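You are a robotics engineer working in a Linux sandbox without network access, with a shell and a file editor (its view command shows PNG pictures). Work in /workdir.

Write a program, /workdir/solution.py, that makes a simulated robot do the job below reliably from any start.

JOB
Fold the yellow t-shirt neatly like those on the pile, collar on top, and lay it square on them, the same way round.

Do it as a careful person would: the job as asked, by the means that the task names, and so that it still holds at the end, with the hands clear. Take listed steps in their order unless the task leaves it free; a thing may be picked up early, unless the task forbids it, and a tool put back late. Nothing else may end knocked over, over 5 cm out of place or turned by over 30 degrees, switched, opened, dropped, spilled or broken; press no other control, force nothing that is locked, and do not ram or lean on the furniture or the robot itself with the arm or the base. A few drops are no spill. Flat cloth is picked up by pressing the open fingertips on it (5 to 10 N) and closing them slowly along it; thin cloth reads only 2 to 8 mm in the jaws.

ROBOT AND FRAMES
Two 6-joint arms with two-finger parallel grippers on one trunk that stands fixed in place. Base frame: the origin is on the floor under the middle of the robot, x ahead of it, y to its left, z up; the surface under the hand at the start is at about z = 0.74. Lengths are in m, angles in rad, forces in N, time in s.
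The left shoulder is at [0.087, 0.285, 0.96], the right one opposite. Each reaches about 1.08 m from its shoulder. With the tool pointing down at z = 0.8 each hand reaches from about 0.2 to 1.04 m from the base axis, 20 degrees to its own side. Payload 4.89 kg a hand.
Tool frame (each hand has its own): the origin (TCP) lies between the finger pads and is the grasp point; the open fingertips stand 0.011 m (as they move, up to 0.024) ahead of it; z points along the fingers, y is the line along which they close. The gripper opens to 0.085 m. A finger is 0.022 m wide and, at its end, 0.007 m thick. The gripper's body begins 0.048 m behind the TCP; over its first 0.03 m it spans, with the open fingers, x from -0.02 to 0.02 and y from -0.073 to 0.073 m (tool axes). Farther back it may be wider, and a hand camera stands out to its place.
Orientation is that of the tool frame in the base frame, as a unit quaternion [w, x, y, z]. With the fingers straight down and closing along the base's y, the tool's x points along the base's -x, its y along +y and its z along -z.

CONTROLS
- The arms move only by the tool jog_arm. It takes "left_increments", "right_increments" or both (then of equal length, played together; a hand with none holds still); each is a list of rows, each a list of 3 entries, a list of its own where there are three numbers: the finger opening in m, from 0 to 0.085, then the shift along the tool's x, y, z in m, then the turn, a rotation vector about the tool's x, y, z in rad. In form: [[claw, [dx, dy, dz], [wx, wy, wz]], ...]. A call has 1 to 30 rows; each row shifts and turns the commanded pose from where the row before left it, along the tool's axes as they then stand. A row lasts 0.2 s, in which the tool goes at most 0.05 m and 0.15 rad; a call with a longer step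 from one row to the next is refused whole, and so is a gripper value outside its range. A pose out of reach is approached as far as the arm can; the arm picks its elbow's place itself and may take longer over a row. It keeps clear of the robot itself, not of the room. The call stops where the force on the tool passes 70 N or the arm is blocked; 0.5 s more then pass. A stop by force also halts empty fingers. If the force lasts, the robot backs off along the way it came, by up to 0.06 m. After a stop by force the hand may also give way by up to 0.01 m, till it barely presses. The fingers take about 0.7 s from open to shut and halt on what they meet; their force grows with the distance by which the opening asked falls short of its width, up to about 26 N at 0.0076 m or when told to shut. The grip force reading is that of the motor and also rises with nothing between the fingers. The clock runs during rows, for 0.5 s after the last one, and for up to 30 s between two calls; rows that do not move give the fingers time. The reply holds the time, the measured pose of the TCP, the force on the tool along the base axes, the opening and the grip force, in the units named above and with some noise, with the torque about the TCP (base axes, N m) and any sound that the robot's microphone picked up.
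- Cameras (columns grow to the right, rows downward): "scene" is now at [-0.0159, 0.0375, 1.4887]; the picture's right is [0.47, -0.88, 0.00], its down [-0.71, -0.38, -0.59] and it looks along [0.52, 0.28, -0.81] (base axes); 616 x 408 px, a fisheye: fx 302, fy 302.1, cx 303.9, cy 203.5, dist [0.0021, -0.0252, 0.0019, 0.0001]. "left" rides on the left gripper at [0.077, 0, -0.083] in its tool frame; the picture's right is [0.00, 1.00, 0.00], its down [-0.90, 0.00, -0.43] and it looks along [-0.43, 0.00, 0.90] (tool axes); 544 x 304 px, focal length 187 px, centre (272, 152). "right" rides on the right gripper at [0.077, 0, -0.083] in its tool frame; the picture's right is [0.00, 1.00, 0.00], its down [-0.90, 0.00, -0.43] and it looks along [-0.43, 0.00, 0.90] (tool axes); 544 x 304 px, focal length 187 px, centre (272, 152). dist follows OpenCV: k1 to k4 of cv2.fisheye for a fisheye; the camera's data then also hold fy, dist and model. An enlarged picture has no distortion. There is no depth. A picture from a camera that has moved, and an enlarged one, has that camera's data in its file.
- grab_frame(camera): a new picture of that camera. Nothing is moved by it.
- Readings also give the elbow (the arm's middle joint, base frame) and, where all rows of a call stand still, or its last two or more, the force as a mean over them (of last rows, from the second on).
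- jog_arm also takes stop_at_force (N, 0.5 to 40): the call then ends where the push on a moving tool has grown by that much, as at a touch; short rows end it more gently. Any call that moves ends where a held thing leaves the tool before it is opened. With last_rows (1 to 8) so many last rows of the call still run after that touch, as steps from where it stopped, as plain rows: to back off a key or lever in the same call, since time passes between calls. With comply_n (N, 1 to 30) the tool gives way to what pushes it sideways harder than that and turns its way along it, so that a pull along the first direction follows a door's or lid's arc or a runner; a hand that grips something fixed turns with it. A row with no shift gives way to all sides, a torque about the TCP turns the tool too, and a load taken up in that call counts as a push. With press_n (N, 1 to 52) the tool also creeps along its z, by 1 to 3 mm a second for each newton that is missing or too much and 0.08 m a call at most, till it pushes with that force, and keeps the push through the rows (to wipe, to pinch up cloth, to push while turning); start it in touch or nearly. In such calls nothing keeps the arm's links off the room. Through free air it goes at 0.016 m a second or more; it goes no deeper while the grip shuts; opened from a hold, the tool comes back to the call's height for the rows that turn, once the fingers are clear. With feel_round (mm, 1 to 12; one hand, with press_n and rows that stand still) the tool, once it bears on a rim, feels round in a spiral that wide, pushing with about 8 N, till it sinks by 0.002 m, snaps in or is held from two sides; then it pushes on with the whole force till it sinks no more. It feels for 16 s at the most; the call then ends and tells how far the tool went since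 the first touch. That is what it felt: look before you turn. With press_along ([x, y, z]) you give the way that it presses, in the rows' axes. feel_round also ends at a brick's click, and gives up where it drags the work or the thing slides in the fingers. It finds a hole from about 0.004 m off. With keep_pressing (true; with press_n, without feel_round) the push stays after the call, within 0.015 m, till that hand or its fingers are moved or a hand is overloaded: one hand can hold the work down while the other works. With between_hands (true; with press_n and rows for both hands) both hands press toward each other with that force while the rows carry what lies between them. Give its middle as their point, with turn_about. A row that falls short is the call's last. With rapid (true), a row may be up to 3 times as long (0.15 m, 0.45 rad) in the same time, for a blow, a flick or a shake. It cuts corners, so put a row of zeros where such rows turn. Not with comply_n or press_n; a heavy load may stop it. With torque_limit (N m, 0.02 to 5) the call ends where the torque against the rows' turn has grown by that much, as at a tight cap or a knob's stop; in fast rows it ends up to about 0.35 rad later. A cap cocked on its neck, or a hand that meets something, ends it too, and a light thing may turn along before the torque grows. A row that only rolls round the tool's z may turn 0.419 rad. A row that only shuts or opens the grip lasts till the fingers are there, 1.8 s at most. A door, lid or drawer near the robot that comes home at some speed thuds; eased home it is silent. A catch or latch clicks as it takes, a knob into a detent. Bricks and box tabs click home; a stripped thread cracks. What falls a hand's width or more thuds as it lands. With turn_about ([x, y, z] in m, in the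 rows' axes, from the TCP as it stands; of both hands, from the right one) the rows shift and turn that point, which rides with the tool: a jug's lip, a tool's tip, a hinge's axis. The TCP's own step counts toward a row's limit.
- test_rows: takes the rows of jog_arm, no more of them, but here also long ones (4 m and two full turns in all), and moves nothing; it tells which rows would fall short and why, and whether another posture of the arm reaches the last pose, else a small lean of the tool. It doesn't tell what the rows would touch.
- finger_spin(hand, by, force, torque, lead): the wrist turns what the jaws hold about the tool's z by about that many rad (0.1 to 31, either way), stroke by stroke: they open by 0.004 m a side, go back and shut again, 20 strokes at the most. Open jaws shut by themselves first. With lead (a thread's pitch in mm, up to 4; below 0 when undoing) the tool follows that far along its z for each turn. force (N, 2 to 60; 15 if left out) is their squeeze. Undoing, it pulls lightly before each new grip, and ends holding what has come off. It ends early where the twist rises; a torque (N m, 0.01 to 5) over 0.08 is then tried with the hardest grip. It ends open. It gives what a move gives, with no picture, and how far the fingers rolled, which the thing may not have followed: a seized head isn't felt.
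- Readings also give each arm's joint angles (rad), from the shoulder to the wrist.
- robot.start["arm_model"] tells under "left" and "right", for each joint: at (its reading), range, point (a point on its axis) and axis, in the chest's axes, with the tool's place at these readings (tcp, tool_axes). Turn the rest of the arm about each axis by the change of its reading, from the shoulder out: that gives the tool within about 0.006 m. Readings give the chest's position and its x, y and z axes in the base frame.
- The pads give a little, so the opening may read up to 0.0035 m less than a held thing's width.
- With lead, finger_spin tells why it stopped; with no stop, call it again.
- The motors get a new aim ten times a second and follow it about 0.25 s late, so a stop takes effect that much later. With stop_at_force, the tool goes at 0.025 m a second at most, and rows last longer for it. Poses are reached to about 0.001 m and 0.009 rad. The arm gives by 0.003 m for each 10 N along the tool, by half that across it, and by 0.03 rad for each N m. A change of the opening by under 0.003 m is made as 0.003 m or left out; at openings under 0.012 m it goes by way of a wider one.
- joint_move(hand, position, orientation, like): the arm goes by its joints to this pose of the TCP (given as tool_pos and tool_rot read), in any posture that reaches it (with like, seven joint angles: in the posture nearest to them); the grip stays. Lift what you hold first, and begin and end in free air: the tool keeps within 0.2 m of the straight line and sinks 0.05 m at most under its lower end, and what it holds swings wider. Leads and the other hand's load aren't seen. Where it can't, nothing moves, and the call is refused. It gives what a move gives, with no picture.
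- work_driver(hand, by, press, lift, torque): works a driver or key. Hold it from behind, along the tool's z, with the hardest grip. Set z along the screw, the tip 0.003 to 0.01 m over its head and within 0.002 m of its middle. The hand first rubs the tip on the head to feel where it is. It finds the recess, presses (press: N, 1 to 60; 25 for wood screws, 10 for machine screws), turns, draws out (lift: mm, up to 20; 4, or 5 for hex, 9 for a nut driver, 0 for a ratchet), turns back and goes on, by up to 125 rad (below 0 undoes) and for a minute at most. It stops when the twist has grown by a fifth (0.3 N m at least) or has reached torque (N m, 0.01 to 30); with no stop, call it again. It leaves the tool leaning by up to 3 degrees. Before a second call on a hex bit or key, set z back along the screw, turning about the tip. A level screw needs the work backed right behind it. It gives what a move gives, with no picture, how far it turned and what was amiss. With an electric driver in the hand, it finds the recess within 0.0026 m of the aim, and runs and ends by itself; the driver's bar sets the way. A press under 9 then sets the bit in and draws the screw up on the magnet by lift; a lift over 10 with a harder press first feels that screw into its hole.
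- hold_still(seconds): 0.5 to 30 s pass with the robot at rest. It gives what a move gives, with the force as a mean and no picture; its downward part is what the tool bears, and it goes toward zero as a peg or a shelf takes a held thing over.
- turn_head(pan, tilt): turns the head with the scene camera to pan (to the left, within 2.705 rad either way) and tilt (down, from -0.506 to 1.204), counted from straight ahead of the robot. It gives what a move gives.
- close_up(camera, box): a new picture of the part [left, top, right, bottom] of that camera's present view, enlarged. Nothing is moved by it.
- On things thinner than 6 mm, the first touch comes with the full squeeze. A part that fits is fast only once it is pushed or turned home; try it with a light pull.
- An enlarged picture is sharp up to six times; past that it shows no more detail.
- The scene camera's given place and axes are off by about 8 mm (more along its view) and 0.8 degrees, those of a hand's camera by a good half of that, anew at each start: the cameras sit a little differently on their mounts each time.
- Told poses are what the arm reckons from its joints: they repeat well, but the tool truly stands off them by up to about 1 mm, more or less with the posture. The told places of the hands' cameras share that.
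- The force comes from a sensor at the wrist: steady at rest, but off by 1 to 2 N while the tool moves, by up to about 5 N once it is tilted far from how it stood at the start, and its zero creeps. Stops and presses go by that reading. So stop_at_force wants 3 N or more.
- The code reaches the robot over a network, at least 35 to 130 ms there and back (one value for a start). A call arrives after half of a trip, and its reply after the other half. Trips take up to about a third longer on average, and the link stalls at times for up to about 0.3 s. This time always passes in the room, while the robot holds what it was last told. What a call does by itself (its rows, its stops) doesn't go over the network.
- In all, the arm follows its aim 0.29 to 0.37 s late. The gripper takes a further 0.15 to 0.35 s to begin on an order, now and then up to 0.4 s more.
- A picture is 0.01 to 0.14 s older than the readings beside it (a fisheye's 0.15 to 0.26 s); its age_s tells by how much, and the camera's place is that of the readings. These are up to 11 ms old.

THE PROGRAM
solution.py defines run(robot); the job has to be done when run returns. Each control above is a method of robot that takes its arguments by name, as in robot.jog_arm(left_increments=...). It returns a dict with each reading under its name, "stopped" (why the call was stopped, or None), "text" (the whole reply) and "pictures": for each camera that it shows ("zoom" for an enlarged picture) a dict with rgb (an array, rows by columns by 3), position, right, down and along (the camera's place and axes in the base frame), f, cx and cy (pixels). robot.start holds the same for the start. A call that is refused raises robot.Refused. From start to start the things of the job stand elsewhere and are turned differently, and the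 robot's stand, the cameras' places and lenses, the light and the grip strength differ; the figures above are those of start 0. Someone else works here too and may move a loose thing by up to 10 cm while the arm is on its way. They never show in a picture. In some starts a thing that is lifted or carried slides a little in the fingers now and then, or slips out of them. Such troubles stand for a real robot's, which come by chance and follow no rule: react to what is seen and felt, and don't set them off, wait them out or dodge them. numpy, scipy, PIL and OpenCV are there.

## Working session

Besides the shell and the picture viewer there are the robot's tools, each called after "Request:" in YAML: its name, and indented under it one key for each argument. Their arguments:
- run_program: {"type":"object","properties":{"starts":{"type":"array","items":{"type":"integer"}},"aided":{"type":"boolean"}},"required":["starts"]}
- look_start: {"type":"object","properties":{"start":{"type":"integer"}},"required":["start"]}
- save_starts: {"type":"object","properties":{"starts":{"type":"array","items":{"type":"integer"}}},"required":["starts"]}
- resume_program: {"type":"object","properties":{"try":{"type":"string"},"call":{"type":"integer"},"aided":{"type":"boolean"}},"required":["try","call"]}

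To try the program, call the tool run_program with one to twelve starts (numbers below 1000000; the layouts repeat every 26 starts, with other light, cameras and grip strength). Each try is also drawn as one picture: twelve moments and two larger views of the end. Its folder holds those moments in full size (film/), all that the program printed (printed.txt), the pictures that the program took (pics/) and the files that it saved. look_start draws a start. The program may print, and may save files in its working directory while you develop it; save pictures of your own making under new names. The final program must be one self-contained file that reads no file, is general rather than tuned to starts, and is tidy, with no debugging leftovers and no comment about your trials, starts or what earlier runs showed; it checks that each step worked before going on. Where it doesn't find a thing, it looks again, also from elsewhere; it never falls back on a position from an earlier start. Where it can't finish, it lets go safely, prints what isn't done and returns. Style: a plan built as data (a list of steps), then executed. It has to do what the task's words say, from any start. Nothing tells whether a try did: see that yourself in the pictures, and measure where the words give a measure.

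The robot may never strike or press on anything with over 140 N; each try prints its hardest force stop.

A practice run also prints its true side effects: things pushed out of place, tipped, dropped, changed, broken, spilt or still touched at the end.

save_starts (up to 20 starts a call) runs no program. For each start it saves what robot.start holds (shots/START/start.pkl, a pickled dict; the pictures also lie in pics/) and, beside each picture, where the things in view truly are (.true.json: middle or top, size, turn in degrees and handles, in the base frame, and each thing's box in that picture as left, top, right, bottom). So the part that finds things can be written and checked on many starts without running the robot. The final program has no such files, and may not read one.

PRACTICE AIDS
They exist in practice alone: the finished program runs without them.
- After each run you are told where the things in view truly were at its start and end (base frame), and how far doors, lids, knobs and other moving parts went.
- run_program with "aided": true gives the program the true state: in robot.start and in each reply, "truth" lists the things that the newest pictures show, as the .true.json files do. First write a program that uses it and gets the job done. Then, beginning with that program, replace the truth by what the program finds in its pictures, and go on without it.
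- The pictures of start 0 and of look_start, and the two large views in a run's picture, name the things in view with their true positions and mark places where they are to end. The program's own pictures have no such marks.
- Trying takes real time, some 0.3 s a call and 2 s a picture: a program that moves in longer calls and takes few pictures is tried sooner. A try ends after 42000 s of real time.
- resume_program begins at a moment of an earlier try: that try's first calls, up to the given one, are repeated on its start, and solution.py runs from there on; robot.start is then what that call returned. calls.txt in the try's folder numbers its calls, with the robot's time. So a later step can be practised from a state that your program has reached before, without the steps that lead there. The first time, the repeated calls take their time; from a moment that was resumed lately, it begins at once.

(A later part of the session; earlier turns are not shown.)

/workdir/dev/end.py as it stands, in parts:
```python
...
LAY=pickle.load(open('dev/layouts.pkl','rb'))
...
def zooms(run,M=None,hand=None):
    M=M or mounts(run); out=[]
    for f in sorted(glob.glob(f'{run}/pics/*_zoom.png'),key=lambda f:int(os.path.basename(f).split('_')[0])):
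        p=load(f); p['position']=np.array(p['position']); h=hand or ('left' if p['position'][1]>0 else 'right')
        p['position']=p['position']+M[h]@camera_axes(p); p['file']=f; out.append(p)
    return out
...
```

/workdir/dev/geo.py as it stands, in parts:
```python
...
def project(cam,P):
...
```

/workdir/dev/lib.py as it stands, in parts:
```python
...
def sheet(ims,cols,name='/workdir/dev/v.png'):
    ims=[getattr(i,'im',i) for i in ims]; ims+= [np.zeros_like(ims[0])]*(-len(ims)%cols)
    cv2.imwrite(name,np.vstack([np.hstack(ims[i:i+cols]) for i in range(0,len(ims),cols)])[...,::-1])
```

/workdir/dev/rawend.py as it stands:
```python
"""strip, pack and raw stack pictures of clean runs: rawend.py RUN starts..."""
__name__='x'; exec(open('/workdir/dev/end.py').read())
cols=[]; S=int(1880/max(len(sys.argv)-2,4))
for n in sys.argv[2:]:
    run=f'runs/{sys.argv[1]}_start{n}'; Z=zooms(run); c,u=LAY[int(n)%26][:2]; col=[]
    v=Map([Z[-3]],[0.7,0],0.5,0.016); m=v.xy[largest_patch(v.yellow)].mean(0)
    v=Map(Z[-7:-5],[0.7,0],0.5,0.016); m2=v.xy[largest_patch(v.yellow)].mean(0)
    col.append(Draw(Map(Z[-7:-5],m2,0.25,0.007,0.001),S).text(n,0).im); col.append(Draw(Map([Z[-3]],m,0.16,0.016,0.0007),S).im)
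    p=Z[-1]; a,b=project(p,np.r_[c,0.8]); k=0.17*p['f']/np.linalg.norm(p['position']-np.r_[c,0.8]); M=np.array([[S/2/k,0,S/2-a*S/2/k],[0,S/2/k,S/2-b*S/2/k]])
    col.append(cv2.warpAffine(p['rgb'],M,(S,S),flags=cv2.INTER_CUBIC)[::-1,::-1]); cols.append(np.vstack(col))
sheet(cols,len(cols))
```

View /workdir/dev/v.png

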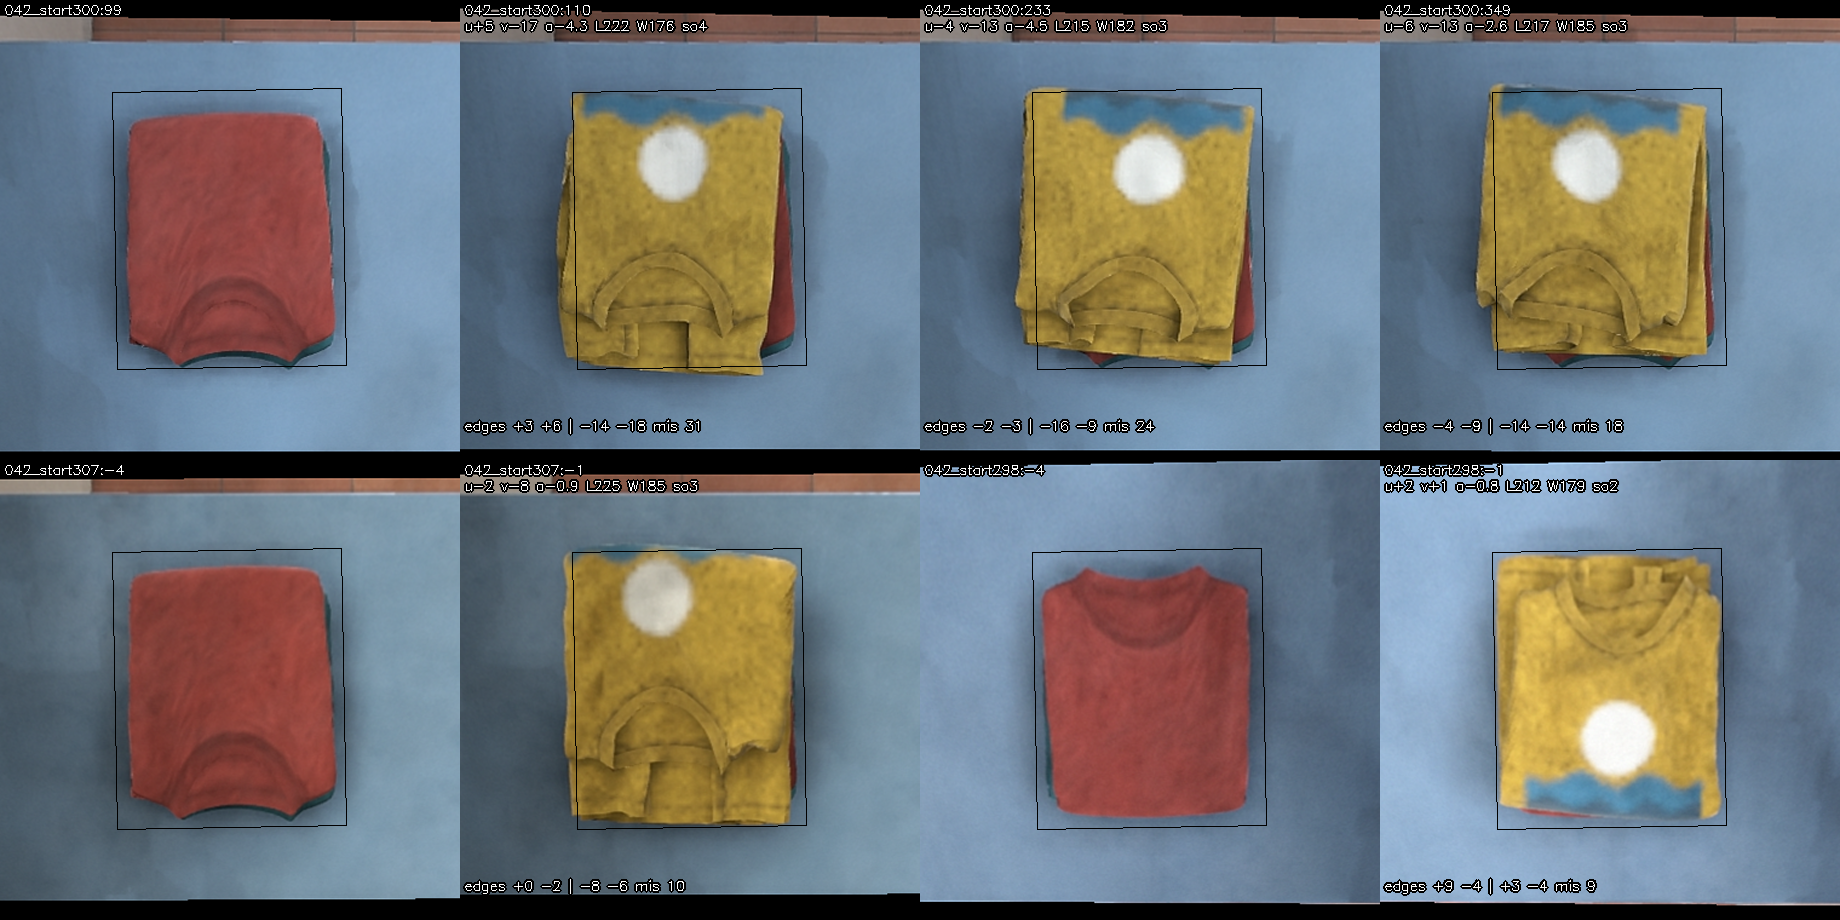

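```bash
cd /workdir; ls dev | tr '\n' ' '; echo; grep -n "start, end" dev/src_*/d_*.py | cut -c1-200; grep -n "0\.229" -r dev/*.py | cut -c1-160 | head; ls runs | cut -d_ -f1 | uniq -c | tr '\n' ' '; cat build.sh; cat dev/ed.py; cat dev/lib.py
```

```text
__pycache__ base.py big.py c1.py c10.py c2.py c3.py c4.py c5.py c6.py c7.py c8.py c9.py cache cal.py draw.py dry.py e1.py e10.py e11.py e11b.py e2.py e3.py e4.py e5.py e6.py e7.py e8.py e9.py ed.py ed40.py ed41.py ed42.py ed43.py ed44.py ed45.py ed46.py end.py films.py folds.py g1.py g2.py g3.py geo.py layouts.pkl lib.py m.py mine.py mock.py mock2.py o.py p1.py p2.py p3.py p4.py p5.py pairs.py pk.py raw.py rawend.py rows.py sh.py sheet.png sheet.py sheet0.png sheet1.png sheet2.png sheet2.py solution_040.py src_020 src_024 src_025 src_031 src_035 src_039 src_040 src_041 st.py t1.py t10.py t11.py t12.py t13.py t14.py t15.py t16.py t17.py t18.py t19.py t2.py t20.py t21.py t22.py t23.py t24.py t25.py t26.py t27.py t28.py t29.py t3.py t30.py t31.py t4.py t5.py t6.py t7.py t8.py t9.py tail.py tw.py v.png v1.png vs.py w.png x.py y.py zs.py 
dev/src_024/d_tracks.py:75:        start, end, lean = top - 0.016, length - top + 0.028, -spread * np.sign(v) * strip.v
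dev/src_025/d_tracks.py:75:        start, end, lean = top - 0.016, length - top + 0.034, -spread * np.sign(v) * strip.v
dev/src_031/d_tracks.py:75:        start, end, lean = top - 0.016, length - top + 0.048, -spread * np.sign(v) * strip.v
dev/src_035/d_tracks.py:82:        start, end, lean = top - 0.016, length - top + 0.044, -spread * np.sign(v) * strip.v
dev/src_039/d_tracks.py:86:        start, end, lean = top - 0.016, length - top + 0.057, -spread * np.sign(v) * strip.v
dev/src_040/d_tracks.py:86:        start, end, lean = top - 0.016, length - top + 0.057, -spread * np.sign(v) * strip.v
dev/src_041/d_tracks.py:86:        start, end, lean = top - 0.016, length - top + 0.057, -spread * np.sign(v) * strip.v
dev/end.py:25:    d.line(fr.place(np.array([1,1,-1,-1])*0.229/2,np.array([1,-1,-1,1])*0.189/2),(0,0,0),True)
dev/pk.py:16:            o,u,l,w,_=D['pile']; d.line(Frame(o,u).place(np.array([1,1,-1,-1])*0.229/2,np.array([1,-1,-1,1])*0.189/2),(0,0,0),True)
dev/st.py:8:    d.line(fr.place(np.array([1,1,-1,-1])*0.229/2,np.array([1,-1,-1,1])*0.189/2),(0,0,0),True)
dev/t25.py:14:    d=Draw(Map([Z[e]],c,0.19,0.06,0.001),600); d.line(fr.place(np.array([1,1,-1,-1])*0.229/2,np.array([1,-1,-1,1])*0.189/2),(0,0,0),True); d.dot(P
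      1 004       3 005       6 006       6 007      10 008       1 009       1 010      12 011      12 012      12 013       1 014       1 015       1 016      12 017      12 018       2 019      12 020      12 021      12 022      12 023      12 024      12 025       1 026       1 027       1 028       1 029       1 030       1 031      12 032       2 033       2 034       1 035      12 036       1 037       1 038       1 039      12 040      12 041      12 042 #!/bin/bash
# build.sh            -> the clean program
# build.sh dev [x.py] -> with the development tail (and an experiment)
cd /workdir
cat src/[a-e]_*.py > solution.py
if [ "$1" = dev ]; then cat dev/tail.py >> solution.py; [ -n "$2" ] && cat "$2" >> solution.py; fi
python3 -c "exec(open('solution.py').read()); print('built', len(open('solution.py').readlines()))"
A,B,C,D,E=['/workdir/src/'+n+'.py' for n in('a_motion','b_vision','c_shirt','d_tracks','e_job')]
def sub(f,a,b):
    s=open(f).read(); assert s.count(a)==1,(f,a,s.count(a)); open(f,'w').write(s.replace(a,b))
def between(f,a,b,new):
    s=open(f).read(); i=s.index(a); j=s.index(b,i) if b else len(s); open(f,'w').write(s[:i]+new+s[j:])
"""offline helpers: src/ plus loading and drawing"""
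import sys,glob,json,os
sys.path.insert(0,'/workdir/dev')
for _f in sorted(glob.glob('/workdir/src/[a-y]_*.py')): exec(compile(open(_f).read(),_f,'exec'))
from geo import load
np.set_printoptions(precision=3,suppress=True,linewidth=170)
class Draw:
    def __init__(s,view,size=500,rgb=None):
        s.v=view; s.n=size; a=(view.rgb if rgb is None else rgb).clip(0,255).astype(np.uint8)
        s.k=size/len(a); s.im=np.ascontiguousarray(cv2.resize(a.transpose(1,0,2)[::-1,::-1],(size,size),interpolation=cv2.INTER_CUBIC))
    def px(s,p):
        q=((np.asarray(p)[...,:2]-s.v.corner)/s.v.cell+0.5)*s.k
        return np.round(np.stack([s.n-q[...,1],s.n-q[...,0]],-1)-0.5).astype(np.int32)
    def dot(s,p,c=(255,0,0),r=3,t=None):
        cv2.circle(s.im,tuple(map(int,s.px(p))),r,c,-1)
        if t is not None: cv2.putText(s.im,str(t),tuple(map(int,s.px(p)+4)),0,0.45,c,1)
        return s
    def line(s,ps,c=(255,0,0),closed=False): cv2.polylines(s.im,[s.px(np.array(ps))],closed,c,1); return s
    def mask(s,m,c=(255,0,0)):
        for k in cv2.findContours(m.astype(np.uint8),cv2.RETR_LIST,cv2.CHAIN_APPROX_NONE)[0]: s.line(s.v.corner+s.v.cell*k[:,0],c,True)
        return s
    def text(s,t,row=1):
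        for c,w in(((0,0,0),3),((255,255,255),1)): cv2.putText(s.im,str(t),(4,16*row+14),0,0.45,c,w)
        return s
    def grid(s,step=0.1):
        for k in range(-15,20):
            c,r=s.px([k*step,k*step])
            if 0<=r<s.n: s.im[r,::5]=0; cv2.putText(s.im,f'{k*step:.2f}',(0,int(r)-2),0,0.33,(0,0,0),1)
            if 0<=c<s.n: s.im[::5,c]=0; cv2.putText(s.im,f'{k*step:.2f}',(int(c)+2,s.n-3),0,0.33,(0,0,0),1)
        return s
def sheet(ims,cols,name='/workdir/dev/v.png'):
    ims=[getattr(i,'im',i) for i in ims]; ims+= [np.zeros_like(ims[0])]*(-len(ims)%cols)
    cv2.imwrite(name,np.vstack([np.hstack(ims[i:i+cols]) for i in range(0,len(ims),cols)])[...,::-1])
```

View /workdir/start0/pics/000_scene.png

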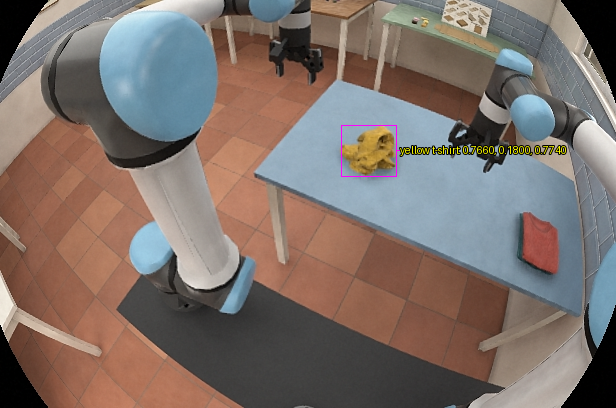

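```bash
cd /workdir; for i in 0 1 2 3 7 14; do cat shots/$i/pics/*.true.json | cut -c1-900; echo; done; cat dev/tail.py | head -120
```

```text
{"time_s": 0.0, "things": [{"name": "yellow t-shirt", "centre": [0.766, 0.18, 0.774], "corners": [[0.664, 0.196, 0.743], [0.754, 0.087, 0.759], [0.86, 0.169, 0.793], [0.735, 0.287, 0.759]], "top_z": 0.855, "own_corners": [[0.749, 0.148, 0.741], [0.75, 0.207, 0.741], [0.722, 0.27, 0.741], [0.817, 0.136, 0.741]], "lies_open": 0.18, "neck": [0.763, 0.211, 0.803], "box": [154, 130, 232, 203]}]}{"time_s": 0.0, "things": [{"name": "yellow t-shirt", "centre": [0.766, 0.18, 0.774], "corners": [[0.664, 0.196, 0.743], [0.754, 0.087, 0.759], [0.86, 0.169, 0.793], [0.735, 0.287, 0.759]], "top_z": 0.855, "own_corners": [[0.749, 0.148, 0.741], [0.75, 0.207, 0.741], [0.722, 0.27, 0.741], [0.817, 0.136, 0.741]], "lies_open": 0.18, "neck": [0.763, 0.211, 0.803], "box": [356, 146, 454, 243]}]}{"time_s": 0.0, "things": [{"name": "yellow t-shirt", "centre": [0.766, 0.18, 0.774], "corners": [[0.664, 0.196, 0

{"time_s": 0.0, "things": [{"name": "yellow t-shirt", "centre": [0.523, 0.015, 0.774], "corners": [[0.44, 0.077, 0.743], [0.468, -0.062, 0.759], [0.601, -0.039, 0.792], [0.538, 0.127, 0.749]], "top_z": 0.855, "own_corners": [[0.492, -0.005, 0.741], [0.521, 0.047, 0.741], [0.525, 0.115, 0.741], [0.547, -0.047, 0.741]], "lies_open": 0.17, "neck": [0.534, 0.044, 0.803], "box": [15, 0, 180, 108]}]}{"time_s": 0.0, "things": [{"name": "yellow t-shirt", "centre": [0.523, 0.015, 0.774], "corners": [[0.44, 0.077, 0.743], [0.468, -0.062, 0.759], [0.601, -0.039, 0.792], [0.538, 0.127, 0.749]], "top_z": 0.855, "own_corners": [[0.492, -0.005, 0.741], [0.521, 0.047, 0.741], [0.525, 0.115, 0.741], [0.547, -0.047, 0.741]], "lies_open": 0.17, "neck": [0.534, 0.044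, 0.803], "box": [438, 0, 544, 64]}]}{"time_s": 0.0, "things": [{"name": "yellow t-shirt", "centre": [0.523, 0.015, 0.774], "corners": [[0.44, 

{"time_s": 0.0, "things": [{"name": "yellow t-shirt", "centre": [0.696, -0.197, 0.774], "corners": [[0.606, -0.247, 0.743], [0.744, -0.278, 0.759], [0.778, -0.148, 0.793], [0.601, -0.136, 0.749]], "top_z": 0.855, "own_corners": [[0.702, -0.233, 0.741], [0.667, -0.185, 0.741], [0.606, -0.153, 0.741], [0.763, -0.201, 0.741]], "lies_open": 0.17, "neck": [0.675, -0.175, 0.803], "box": [99, 122, 188, 212]}]}{"time_s": 0.0, "things": [{"name": "yellow t-shirt", "centre": [0.696, -0.197, 0.774], "corners": [[0.606, -0.247, 0.743], [0.744, -0.278, 0.759], [0.778, -0.148, 0.793], [0.601, -0.136, 0.749]], "top_z": 0.855, "own_corners": [[0.702, -0.233, 0.741], [0.667, -0.185, 0.741], [0.606, -0.153, 0.741], [0.763, -0.201, 0.741]], "lies_open": 0.17, "neck": [0.675, -0.175, 0.803], "box": [316, 144, 386, 218]}]}{"time_s": 0.0, "things": [{"name": "yellow t-shirt", "centre": [0.696, -0.197, 0.774],

{"time_s": 0.0, "things": [{"name": "yellow t-shirt", "centre": [0.593, 0.069, 0.774], "corners": [[0.49, 0.083, 0.743], [0.582, -0.025, 0.759], [0.687, 0.06, 0.793], [0.552, 0.175, 0.749]], "top_z": 0.855, "own_corners": [[0.576, 0.036, 0.741], [0.576, 0.096, 0.741], [0.546, 0.158, 0.741], [0.644, 0.026, 0.741]], "lies_open": 0.17, "neck": [0.589, 0.1, 0.803], "box": [145, 45, 259, 168]}]}{"time_s": 0.0, "things": [{"name": "yellow t-shirt", "centre": [0.593, 0.069, 0.774], "corners": [[0.49, 0.083, 0.743], [0.582, -0.025, 0.759], [0.687, 0.06, 0.793], [0.552, 0.175, 0.749]], "top_z": 0.855, "own_corners": [[0.576, 0.036, 0.741], [0.576, 0.096, 0.741], [0.546, 0.158, 0.741], [0.644, 0.026, 0.741]], "lies_open": 0.17, "neck": [0.589, 0.1, 0.803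], "box": [367, 64, 462, 156]}]}{"time_s": 0.0, "things": [{"name": "yellow t-shirt", "centre": [0.593, 0.069, 0.774], "corners": [[0.49, 0.083, 0

{"time_s": 0.0, "things": [{"name": "yellow t-shirt", "centre": [0.717, 0.376, 0.774], "corners": [[0.623, 0.419, 0.743], [0.679, 0.289, 0.759], [0.804, 0.339, 0.793], [0.71, 0.489, 0.749]], "top_z": 0.855, "own_corners": [[0.691, 0.35, 0.741], [0.709, 0.406, 0.741], [0.699, 0.474, 0.741], [0.753, 0.319, 0.741]], "lies_open": 0.18, "neck": [0.722, 0.406, 0.803], "box": [151, 142, 244, 222]}, {"name": "folded red t-shirt", "centre": [0.695, -0.315, 0.771], "size": [0.189, 0.229, 0.021], "yaw": -89.0, "tilt": 0, "foot_top_z": [0.761, 0.782]}, {"name": "folded teal t-shirt", "centre": [0.705, -0.311, 0.75], "size": [0.189, 0.229, 0.021], "yaw": -91.0, "tilt": 0, "foot_top_z": [0.738, 0.762]}]}{"time_s": 0.0, "things": [{"name": "yellow t-shirt", "centre": [0.717, 0.376, 0.774], "corners": [[0.623, 0.419, 0.743], [0.679, 0.289, 0.759], [0.804, 0.339, 0.793], [0.71, 0.489, 0.749]], "top_z": 0

{"time_s": 0.0, "things": [{"name": "yellow t-shirt", "centre": [0.729, 0.1, 0.774], "corners": [[0.818, 0.046, 0.743], [0.776, 0.181, 0.759], [0.647, 0.146, 0.792], [0.724, -0.014, 0.749]], "top_z": 0.855, "own_corners": [[0.758, 0.123, 0.741], [0.734, 0.068, 0.741], [0.737, 0.0, 0.741], [0.7, 0.159, 0.741]], "lies_open": 0.17, "neck": [0.721, 0.07, 0.803], "box": [129, 123, 228, 203]}]}{"time_s": 0.0, "things": [{"name": "yellow t-shirt", "centre": [0.729, 0.1, 0.774], "corners": [[0.818, 0.046, 0.743], [0.776, 0.181, 0.759], [0.647, 0.146, 0.792], [0.724, -0.014, 0.749]], "top_z": 0.855, "own_corners": [[0.758, 0.123, 0.741], [0.734, 0.068, 0.741], [0.737, 0.0, 0.741], [0.7, 0.159, 0.741]], "lies_open": 0.17, "neck": [0.721, 0.07, 0.803],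 "box": [355, 130, 454, 199]}]}{"time_s": 0.0, "things": [{"name": "yellow t-shirt", "centre": [0.729, 0.1, 0.774], "corners": [[0.818, 0.046, 0.743]



# ================================================================ development only
import glob, json, os, pickle, re, sys, time, traceback
np.set_printoptions(precision=3, suppress=True, linewidth=200)
exec(open('/workdir/dev/draw.py').read())
T0 = time.time()
def log(*a):
    with open('log.txt', 'a') as f: print(f'[{time.time()-T0:5.0f}]', *a, file=f)
def START(): return int(re.search(r'start(\d+)', os.getcwd()).group(1))
_print = print
def print(*a, **k):
    _print(*a, **k)
    if 'file' not in k: log('PRINT', *a)
class Spy:
    def __init__(s, r): s.r = r; s.start = r.start; s.Refused = r.Refused; s.tee = None; s.truth = {}; s.n = 0; s.see(r.start)
    def see(s, rep):
        for t in rep.get('truth') or []:
            s.truth[t['name']] = t
            if 'yellow' in t['name']: s.tee = t
    def __getattr__(s, n):
        f = getattr(s.r, n)
        def g(**k):
            rep = f(**k); s.see(rep); s.n += 1
            if n in ('jog_arm', 'hold_still'):
                log(f"  #{s.n} t={rep.get('time_s')}", *[f"{h[0]}:{np.array(rep.get(h+'_tool_pos'))} F{rep.get(h+'_wrist_force')} w{rep.get(h+'_grip_width')}" for h in SIDE], rep['stopped'] or '')
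            return rep
        return g
NS = [0]; NOW = ['']
def save(name, im):
    NS[0] += 1; cv2.imwrite(f'v{NS[0]:02d}_{name}.png', np.ascontiguousarray(getattr(im, 'im', im)[..., ::-1]))
def shot(robot, name, P, half=0.22, cam='scene'):
    p = robot.grab_frame(camera=cam)['pictures'][cam]; u = project(p, np.array(P)); H, W = p['rgb'].shape[:2]
    k = half*p['f']/np.linalg.norm(np.array(P)-p['position'])
    box = [max(0, u[0]-k), max(0, u[1]-k), min(W, u[0]+k), min(H, u[1]+k)]
    if box[2]-box[0] < 10 or box[3]-box[1] < 10: save(name, p['rgb']); return p
    z = robot.close_up(camera=cam, box=[int(b) for b in box])['pictures']['zoom']; save(name, z['rgb']); return z
def wrap_method(cls, name, after=None, before=None):
    f = getattr(cls, name)
    def g(self, *a, **k):
        if before: before(self, *a, **k)
        r = f(self, *a, **k)
        if after:
            try: after(self, r, *a, **k)
            except Exception: log(traceback.format_exc())
        return r
    setattr(cls, name, g)
def after_look(job, shirt, *a, **k):
    with open(f'look{NS[0]+1:02d}_{NOW[0]}.pkl', 'wb') as f:
        pickle.dump(dict(pictures=shirt.view.pictures, middle=shirt.middle, args=a, tee=job.robot.tee, frame=job.frame and (job.frame.origin, job.frame.u), length=job.length,
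                         pile=job.pile and (job.pile.frame.origin, job.pile.frame.u, job.pile.length, job.pile.width, job.pile.top), work=job.work and (job.work.origin, job.work.u), n=job.robot.n), f)
    v = Map(shirt.view.pictures, shirt.middle, 0.32, shirt.view.height); d = Draw(v, 560).grid().text(f'call {job.robot.n}')
    if job.robot.tee:
        for j, p in enumerate(job.robot.tee['own_corners']): d.dot(p, r=1, t=j)
        d.dot(job.robot.tee['neck'], (0, 0, 255), 2)
    save(NOW[0], d); log('LOOK', NS[0], 'call', job.robot.n, 'area', round(shirt.area, 3), job.robot.tee)
def after_pile(job, *a):
    p = job.pile; v = Map(p.pictures[-1:], p.frame.origin, 0.2, p.top - 0.008)
    d = Draw(v, 560).grid().line(p.frame.place(np.array([1, 1, -1, -1])*p.length/2, np.array([1, -1, -1, 1])*p.width/2), (0, 0, 0), True).line([p.frame.origin, p.frame.place(0.04)], (0, 0, 0))
    with open(f'pile{NS[0]+1:02d}.pkl', 'wb') as f: pickle.dump(dict(pictures=p.pictures, near=job.room.pile, work=job.work and (job.work.origin, job.work.u), shirt=job.room.shirt, truth=job.robot.truth), f)
    save('pile', d); log('PILE', p.frame.origin, p.frame.u, round(p.length, 3), round(p.width, 3), round(p.top, 3), {k: t for k, t in job.robot.truth.items() if 'yellow' not in k})
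def show(x):
    return {k: (round(float(v), 3) if np.isscalar(v) else {s: np.round(q, 3).tolist() for s, q in v.items()} if isinstance(v, dict) else (v.origin, v.u) if isinstance(v, Frame) else '') for k, v in vars(x).items() if k not in ('shirt', 'ends')}
wrap_method(Pile, '__init__', lambda s, r, pictures, *a: setattr(s, 'pictures', pictures))
wrap_method(Job, 'see_shirt', lambda job, r, *a: r and after_look(job, r, *a))
wrap_method(Job, 'lay', lambda job, r, *a: log('LAID', r and (r.origin, r.u)), lambda job, g, o, *a: log('LAY', sys._getframe(2).f_code.co_name, g, o))
wrap_method(Job, 'take_hold', before=lambda job, o: log('PERFORM', o and {h: p[1] for h, p in o.items()}))
wrap_method(Spread, '__init__', lambda s, r, *a: log('SPREAD', show(s), 'flaw', round(s.flaw(), 2)))
wrap_method(Pack, '__init__', lambda s, r, *a: log('PACK', show(s)))
wrap_method(Pack, 'misfit', lambda s, r, p: print('Offset', np.array([*p.frame.measure(s.frame.origin), s.frame.u @ p.frame.v, s.length, s.width, s.flaw(p), r])))
wrap_method(Shirt, 'collar', lambda s, r, *a: log('COLLAR', r and show(r)))
def traced(step):
    def action(job, *a):
        NOW[0] = step.action.__name__; log('STEP', step.purpose, 'call', job.robot.n)
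        r = step.action(job, *a)
        if step.action.__name__ in ('measure_pile', 'check_pile'): after_pile(job)
        return r
    return step._replace(action=action)
PLAN = [traced(s) for s in PLAN]
_run = run
def main(robot): _run(robot)
def run(robot):
    try: main(Spy(robot))
    except Exception:
        log(traceback.format_exc()); print('EXC', traceback.format_exc().splitlines()[-1])

wrap_method(Job, 'free_collar', before=lambda job, c: log('LAY lay_by_peel'))
```

```bash
cd /workdir; python3 dev/rawend.py 042 277 278 280 282 283 298 299 307
```

```text
(no output)
```

View /workdir/dev/v.png

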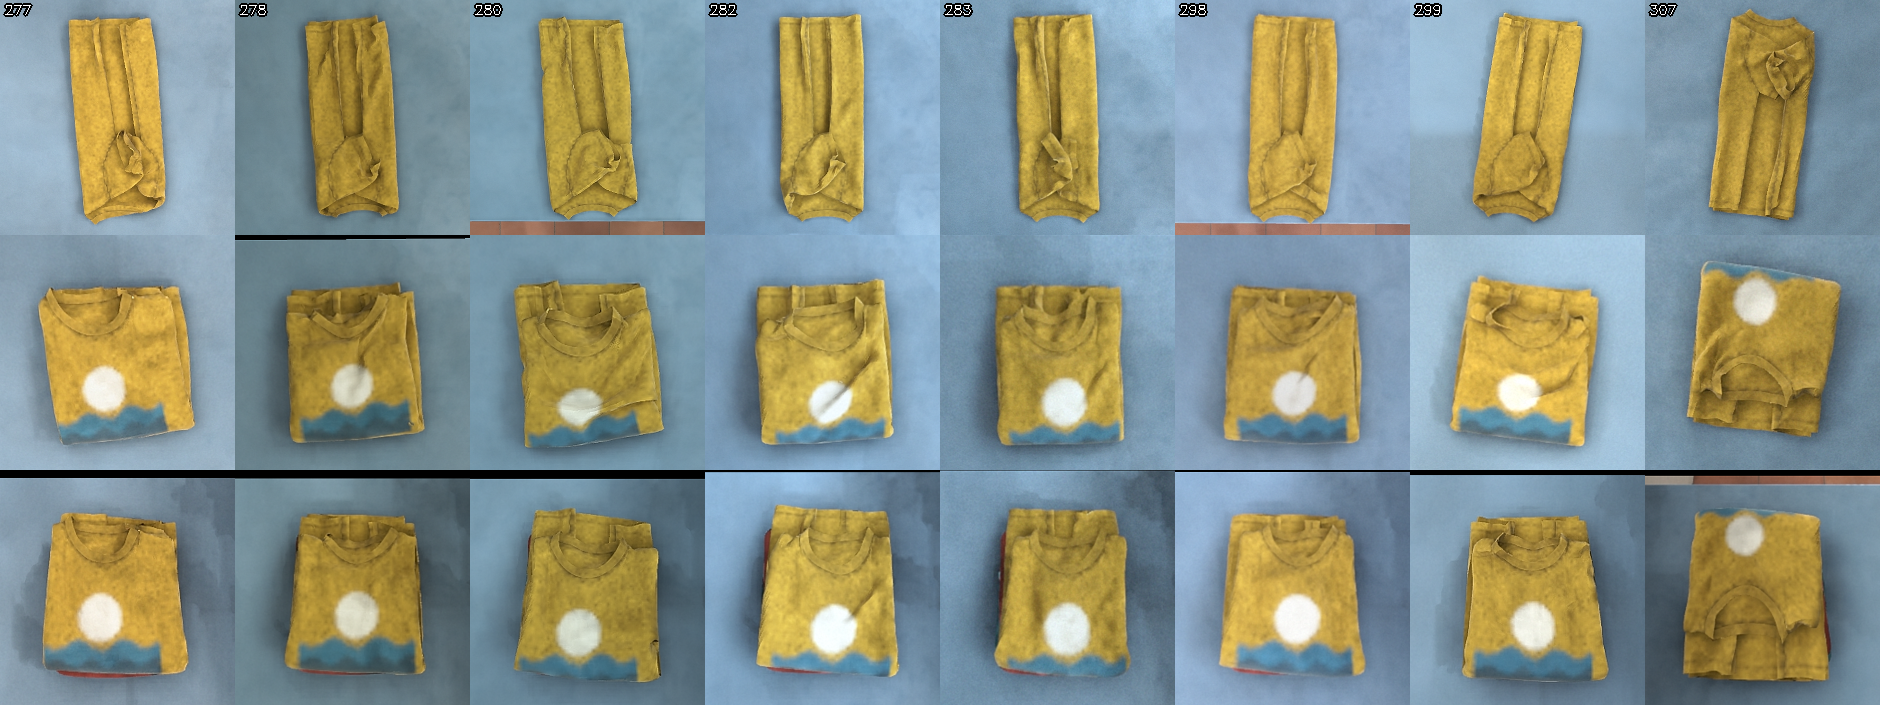

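```bash
cd /workdir; cat > dev/pl.py <<'EOF'
__name__='x'; exec(open('/workdir/dev/end.py').read())
ims=[]; S=620
for n,k in((300,0),(300,1),(307,0),(288,0),(298,0),(305,1)):
    run=f'runs/042_start{n}'; Z=zooms(run); c,u=LAY[int(n)%26][:2]
    p=Z[k]; a,b=project(p,np.r_[c,0.77]); k=0.16*p['f']/np.linalg.norm(p['position']-np.r_[c,0.8]); M=np.array([[S/2/k,0,S/2-a*S/2/k],[0,S/2/k,S/2-b*S/2/k]])
    ims.append(cv2.warpAffine(p['rgb'],M,(S,S),flags=cv2.INTER_CUBIC)[::-1,::-1])
sheet(ims,3)
EOF
python3 dev/pl.py; grep -n "def fold_top_down" -A14 dev/src_020/d_*.py | head -30
```

```text
(no output)
```

View /workdir/dev/v.png

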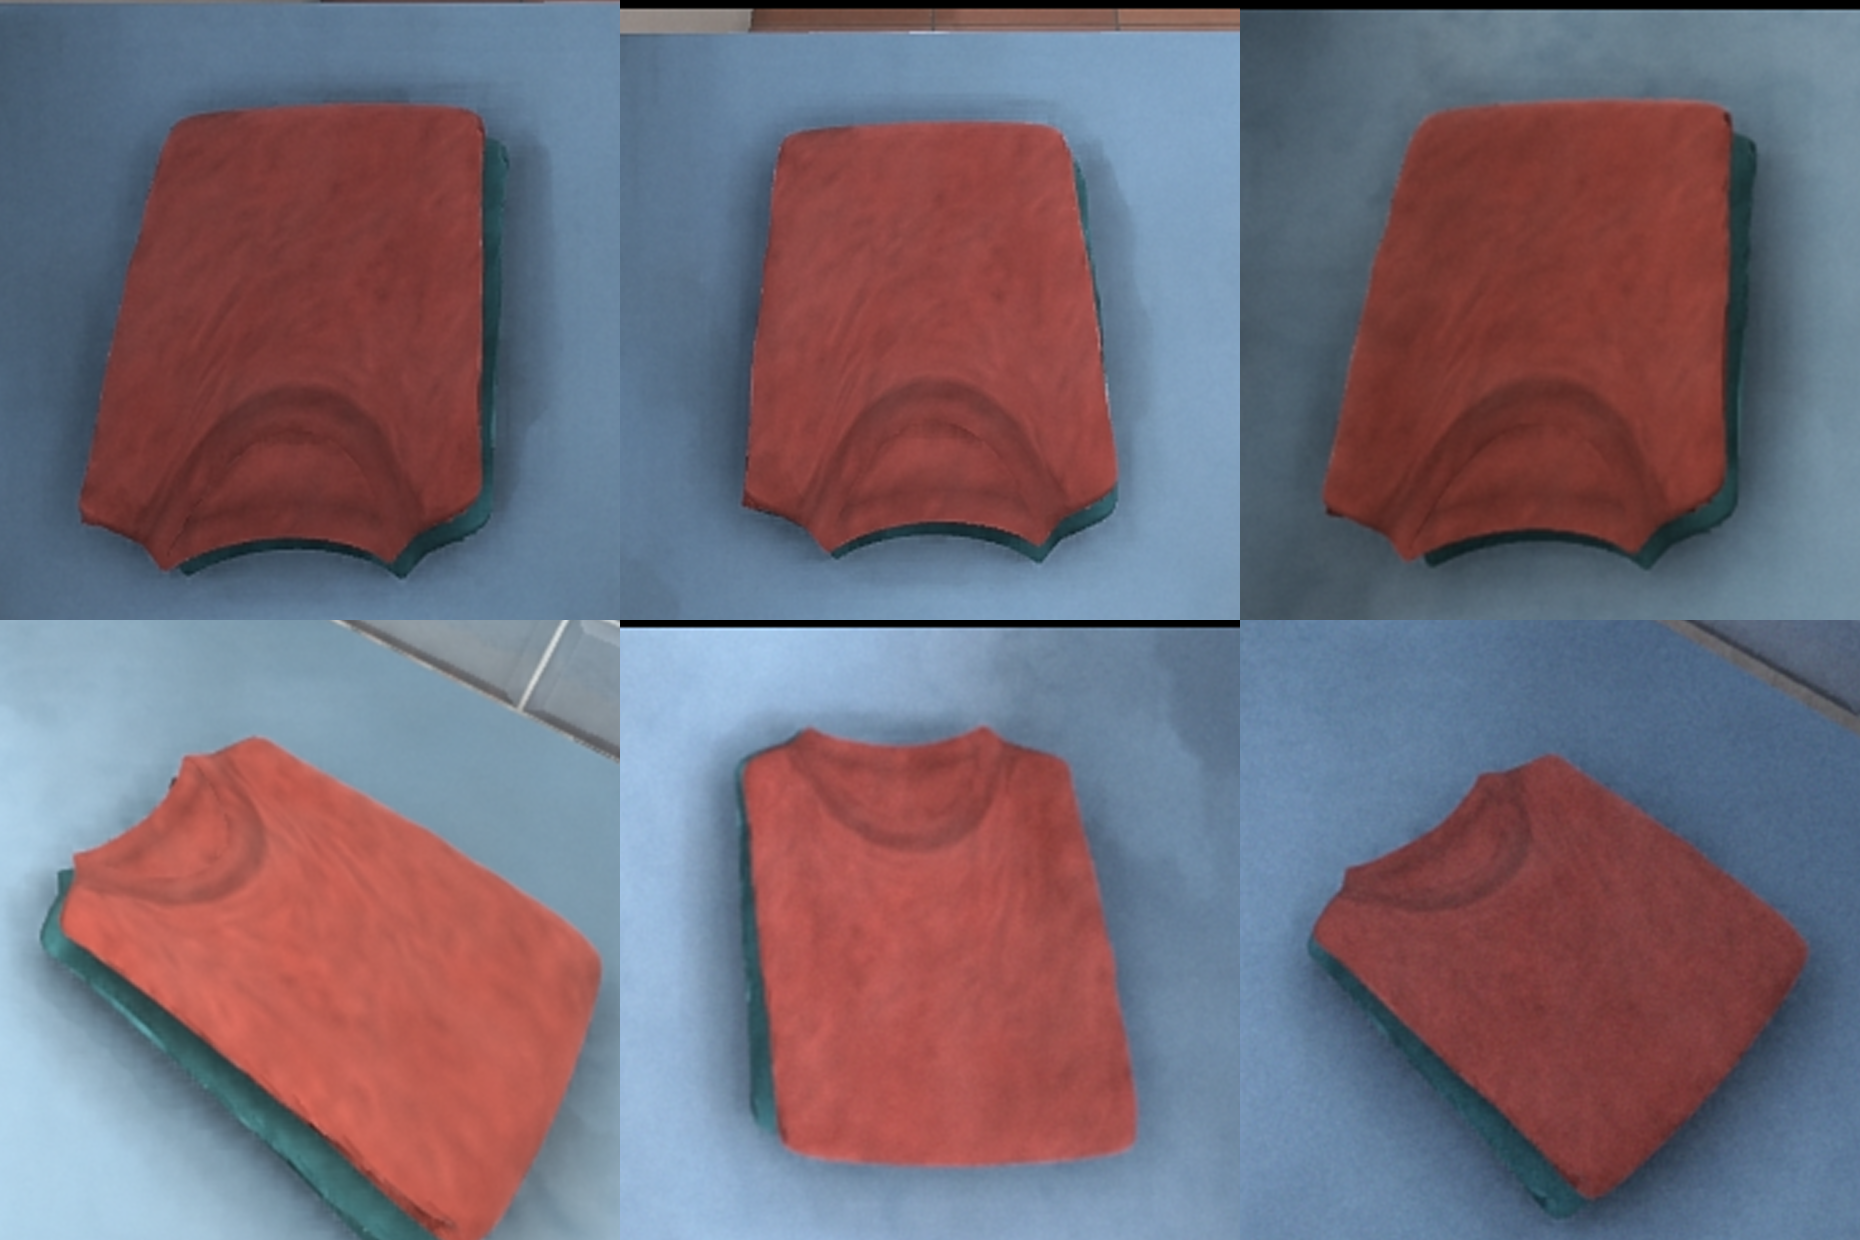

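```bash
cd /workdir; ls -t dev/*.py | head -20; for f in dev/e11.py dev/e11b.py dev/e10.py dev/base.py; do echo "--- $f"; cat $f | cut -c1-240; done; sed -n 85,116p runs/042_start300/calls.txt | cut -c1-150
```

```text
dev/pl.py
dev/st.py
dev/films.py
dev/ed46.py
dev/ed45.py
dev/t31.py
dev/rawend.py
dev/t30.py
dev/t29.py
dev/ed44.py
dev/t25.py
dev/ed43.py
dev/t28.py
dev/ed42.py
dev/t27.py
dev/t26.py
dev/zs.py
dev/end.py
dev/solution_040.py
dev/mock.py
--- dev/e11.py
import types
exec(open('/workdir/dev/e7.py').read().split('def main')[0])
def peek(robot, job, name):
    shot(robot, name, np.r_[job.pile.frame.origin + [0, 0.05], 0.8], 0.24); log('TOP', name, robot.tee and (robot.tee['top_z'], robot.tee['corners']))
def check(job):
    NOW[0] = 'check_stack'
    try: job.check_stack()
    except Trouble as t: print(t)
    print('top', job.robot.tee['top_z'])
def main(robot):
    job = Job(robot); restore(job, '036', 'check_pack'); job.pack = Pack(job.shirt); arms = job.arms; pile = job.pile
    hand = 'right'
    p = job.arms.at[hand]; pic = robot.grab_frame(camera=hand)['pictures'][hand]; ax = tool_axes(p)
    e = mount_error(pic, p[:3] - FINGERTIP * ax[:, 2], ax, job.arms.width[hand])
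    if e is not None: job.mount[hand] = e
    robot.turn_head(pan=-0.5, tilt=0.55)
    exec(open('/workdir/dev/e11b.py').read(), globals())
    go(robot, job, arms, pile, hand)
--- dev/e11b.py
def go(robot, job, arms, pile, hand):
    side = np.sign(job.arms.wall.u @ job.pile.frame.v)
    path = best_tow_path(hand, job.pack, job.pile, side, job.room)
    job.perform(job.choose([tow_onto_pile(job.arms, hand, *path, job.pile)], [hand], 0.025)); peek(robot, job, 'tow')
    for k in range(2):
        c = pile.frame.place(-0.085, -side * 0.06); out = unit(c - arm_base(hand)[:2]); way = -side * pile.frame.v
        P = lambda d, h: pose(c + d * way, pile.top + h, bearing(out), 0.7 * out, 0.02)
        if k == 0: arms.move({hand: [P(0, 0.14)]})
        arms.move({hand: [P(0, 0.035)]}); p = arms.feel_down(hand, P(0, 0.0)).copy(); log('TOUCH', p)
        q = p + np.r_[0.012 * way, np.zeros(5)]
        arms.move({hand: [q]}); peek(robot, job, 'press'); arms.move({hand: [q + 0.08 * np.eye(7)[2]]})
        arms.move({hand: [P(-0.22, 0.2)]}); peek(robot, job, 'up'); arms.move({hand: [P(0, 0.14)]})
    check(job)
--- dev/e10.py
def main(robot):
    arms = Arms(robot)
    grips = [Grip(np.array([0.846+0.025, -0.032]), np.array([0.038, 0.999]), 0.085), Grip(np.array([0.422-0.025, -0.016]), np.array([0.038, 0.999]), 0.085)]
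    o, f = arms.assign(lay_out(grips, np.array([0.038, 0.999]), 1, Frame([0.58, -0.165], [0, 1]), 0, 0.04), ['left', 'right']); print(f)
    arms.travel({h: p[7] for h, p in o.items()})
    rows = fill_in(arms.at, {h: [within_reach(h, q) for q in p[8:12]] for h, p in o.items()}, 0.045)
    for ps in zip(*rows.values()): log(ps, gap_between(*[Posture(h, p).spheres() for h, p in zip(rows, ps)]))
    inc = {h + '_increments': arms.increments(arms.at[h], r) for h, r in rows.items()}
    print(robot.r.test_rows(**inc)['text'])
    print(robot.jog_arm(**inc)['text'][:1200])
--- dev/base.py
import time, os, json, re, pickle
import numpy as np, cv2
from scipy.spatial.transform import Rotation as Rot
from geo import *
np.set_printoptions(precision=3, suppress=True, linewidth=160)
T0=time.time()
def log(*a):
    with open('log.txt','a') as f: print(f'[{time.time()-T0:5.0f}]',*a,file=f)
def START(): return int(re.search(r'start(\d+)',os.getcwd()).group(1))
def quat_R(q): return Rot.from_quat([q[1],q[2],q[3],q[0]]).as_matrix()
def Rz(a): return Rot.from_rotvec([0,0,a]).as_matrix()
DOWN=np.diag([-1.,1,-1]); TZ=0.74
def down(yaw=0,tilt=0): return Rz(yaw)@Rot.from_rotvec([0,-tilt,0]).as_matrix()@DOWN
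at=lambda p,z:np.array([p[0],p[1],z])
unit=lambda v:np.asarray(v,float)/np.linalg.norm(v)
ang=lambda v:np.arctan2(v[1],v[0])
def ext(w): return np.interp(w,[0,.02,.04,.06,.085],[.024,.0242,.0225,.019,.011])
SIDE={'left':1,'right':-1}
def base(h): return np.array([0.06,0.42*SIDE[h],0.96])
def kin(h,p,R):
    z=R[:,2]; d=p-0.242*z-base(h); r=np.hypot(*d[:2]); rho=np.sqrt(max(r*r-0.134**2,1e-6))
    phi=ang(d)+SIDE[h]*np.arctan2(0.134,rho)
    e=np.array([np.cos(phi),np.sin(phi),0]); n=np.array([-e[1],e[0],0])
    j=unit(np.cross(z,n))
    dist=np.hypot(rho-0.1*j@e,d[2]-0.1*j[2])
    q6=np.arctan2(np.cross(j,-R[:,0])@z,j@-R[:,0])
    return dist,q6,phi
def lean(h,p,R,limit=0.80):
    """least outward lean that brings the pose within reach"""
    d=unit(at(p-base(h),0)); ax=np.array([d[1],-d[0],0])
    for a in np.arange(0,1.3,0.05):
        Q=Rot.from_rotvec(ax*a).as_matrix()@R
        if kin(h,p,Q)[0]<limit: return Q
    log('OUT OF REACH',h,p); return Q
def jaw(h,p,closing):
    """tool down, closing along the given direction, wrist nearest its middle"""
    y=ang(closing)-np.pi/2; phi=kin(h,at(p,0.8),DOWN)[2]
    y=phi+(y-phi+np.pi/2)%np.pi-np.pi/2
    return y
def tee(rep):
    for t in rep.get('truth') or []:
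        if 'yellow' in t['name']: return t
class Bot:
    def __init__(s,robot):
        s.r=robot; s.last=robot.start
        s.pose={h:(np.array(s.last[h+'_tool_pos']),quat_R(s.last[h+'_tool_rot'])) for h in SIDE}
        s.grip={h:(0.0 if s.last[h+'_grip_width']<0.02 else min(0.085,s.last[h+'_grip_width'])) for h in SIDE}
    def note(s,rep,tag=''):
        s.last=rep
        for h in SIDE:
            if h+'_tool_pos' in rep: s.pose[h]=(np.array(rep[h+'_tool_pos']),quat_R(rep[h+'_tool_rot']))
        extra=[l for l in rep['text'].split('\n') if not re.match(r'(left|right)[_ ]|chest|head|time_s',l)]
        log(f"t={rep.get('time_s')} {tag}",*[f"{h[0]}:{np.array(rep.get(h+'_tool_pos'))} F{rep.get(h+'_wrist_force')} w{rep.get(h+'_grip_width')}" for h in SIDE],*[e[:200] for e in extra])
        return rep
    def rows(s,h,way):
        p,R=s.pose[h]; out=[]
        for (q,Q,g) in way:
            out.append([float(g),(R.T@(q-p)).tolist(),Rot.from_matrix(R.T@Q).as_rotvec().tolist()]); p,R=q,Q
        return out
    def path(s,ways,tag='',**kw):
        n=len(next(iter(ways.values())))
        for i in range(0,n,30):
            rep=s.r.jog_arm(**{h+'_increments':s.rows(h,ways[h][i:i+30]) for h in ways},**kw)
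            s.note(rep,tag)
            if rep['stopped']: break
        for h,w in ways.items(): s.grip[h]=w[-1][2]
        return rep
    def go(s,step=0.045,turn=0.135,tag='',kw={},**targets):
        targets={h:(t if isinstance(t,list) else [t]) for h,t in targets.items()}
        cur={h:(*s.pose[h],s.grip[h]) for h in targets}
        ways={h:[] for h in targets}
        for k in range(len(next(iter(targets.values())))):
            nxt={}; n=1
            for h in targets:
                t=tuple(targets[h][k])+(None,)*3
                p=cur[h][0] if t[0] is None else np.array(t[0],float)
                R=cur[h][1] if t[1] is None else t[1]
                if t[0] is not None: R=lean(h,p,R)
                g=cur[h][2] if t[2] is None else t[2]
                nxt[h]=(p,R,g)
                n=max(n,int(np.ceil(np.linalg.norm(p-cur[h][0])/step)),int(np.ceil(Rot.from_matrix(cur[h][1].T@R).magnitude()/turn)))
            for h in targets:
                rv=Rot.from_matrix(cur[h][1].T@nxt[h][1]).as_rotvec()
                for i in range(1,n+1):
                    f=i/n
                    ways[h].append((cur[h][0]+f*(nxt[h][0]-cur[h][0]),cur[h][1]@Rot.from_rotvec(f*rv).as_matrix(),nxt[h][2]))
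            cur=nxt
        return s.path(ways,tag,**kw)
    def pic(s,cam):
        rep=s.r.grab_frame(camera=cam); s.seen=rep; t=tee(rep)
        if t: s.tee=t; log('pic',cam,{k:t[k] for k in('top_z','own_corners','neck','lies_open')})
        return rep['pictures'][cam]
    def zoom(s,cam,box): return s.r.close_up(camera=cam,box=[int(b) for b in box])['pictures']['zoom']
    def zoom_at(s,cam,P,half):
        p=s.pic(cam); u=project(p,P); H,W=p['rgb'].shape[:2]
        return s.zoom(cam,[max(0,u[0]-half),max(0,u[1]-half),min(W,u[0]+half),min(H,u[1]+half)])
    def corners(s): return np.array(s.tee['own_corners'])
def pinch(b,grasps,opening=0.04,dz=0.0,above=0.83):
    b.go(**{h:[(at(p,above),down(y),opening),(at(p,TZ+0.04),)] for h,(p,y) in grasps.items()},tag='above')
    b.go(**{h:[(at(p,TZ+0.030+dz),),(at(p,TZ+0.025+dz),),(None,None,0)] for h,(p,y) in grasps.items()},tag='close')
def overview(b,c,h='left'):
    o='right' if h=='left' else 'left'
    b.go(**{h:([c[0]+0.0,c[1],1.13],down(0,-0.33),0.085),o:([0.42,0.5*SIDE[o],1.05],down(0))},tag='view')
    b.pic(h); b.zoom(h,[272-160,0,272+160,240])
ex=np.array([1.,0,0]); ey=np.array([0,1.,0]); ez=np.array([0,0,1.])
def tip(R,toward,a):
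    """fingers swung by a toward the horizontal direction"""
    d=unit(at(toward,0)); return Rot.from_rotvec(np.array([d[1],-d[0],0])*a).as_matrix()@R
class Top:
    def __init__(s,cam,c,half=0.33,res=0.002,z=0.746):
        s.x1,s.y1,s.res=c[0]+half,c[1]+half,res
        s.rgb=ortho(cam,c[0]-half,c[0]+half,c[1]-half,c[1]+half,res,z)
        f=cv2.GaussianBlur(s.rgb.astype(np.float32),(0,0),1); r,g,bl=f[...,0],f[...,1],f[...,2]
        m=((g-bl)>0.28*g)&(g>0.62*r)&(g>40)
        m=cv2.morphologyEx(m.astype(np.uint8),cv2.MORPH_OPEN,np.ones((3,3)))
        cs,_=cv2.findContours(m,cv2.RETR_EXTERNAL,cv2.CHAIN_APPROX_NONE)
        k=max(cs,key=cv2.contourArea)[:,0]
        s.outline=np.stack([s.x1-k[:,1]*res,s.y1-k[:,0]*res,0*k[:,0]],1)
def top(b,c,h='left',z=1.16,zz=0.746):
    o='right' if h=='left' else 'left'
    t={h:([c[0]+0.02,c[1],z],down(0,-0.25),0.085)}
    if np.linalg.norm(b.pose[o][0][:2]-c[:2])<0.4: t[o]=([0.42,0.5*SIDE[o],1.05],)
    b.go(**t,tag='view')
    b.pic(h); return Top(b.zoom(h,[272-160,0,272+160,240]),c,z=zz)
def grab(b,g,opening,dz=0.0,z0=TZ):
    """g: hand->(xy,R) with the fingertips at xy"""
    P=lambda p,R,z:at(p,z0+z)-R[:,2]*0.024+ez*abs(R[2,1])*(opening/2+0.007)*0
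    b.go(**{h:[(P(p,R,0.13),R,opening),(P(p,R,0.02),)] for h,(p,R) in g.items()},tag='above')
    b.go(**{h:[(P(p,R,0.006+dz),),(P(p,R,0.001+dz),),(None,None,0)] for h,(p,R) in g.items()},tag='close')
def T(p,R,g=None): return (np.array(p)-R[:,2]*0.024,R,g)
85 197.8 s close_up
86 200.9 s jog_arm
87 202.0 s turn_head
88 203.2 s hold_still
89 203.3 s grab_frame
90 206.7 s jog_arm
91 206.8 s close_up
92 209.2 s jog_arm
93 209.3 s close_up
94 214.8 s jog_arm
95 216.4 s jog_arm
96 223.3 s jog_arm
97 230.1 s jog_arm
98 233.5 s jog_arm
99 233.6 s close_up
100 236.6 s jog_arm
101 236.8 s close_up
102 240.1 s jog_arm
103 243.5 s jog_arm
104 243.7 s close_up
105 247.5 s jog_arm
106 253.5 s jog_arm
107 254.6 s jog_arm
108 255.6 s jog_arm
109 260.9 s jog_arm
110 264.7 s jog_arm
111 264.9 s close_up
112 266.9 s jog_arm
113 267.1 s close_up
114 273.6 s jog_arm
115 273.7 s close_up
116 276.5 s jog_arm
```

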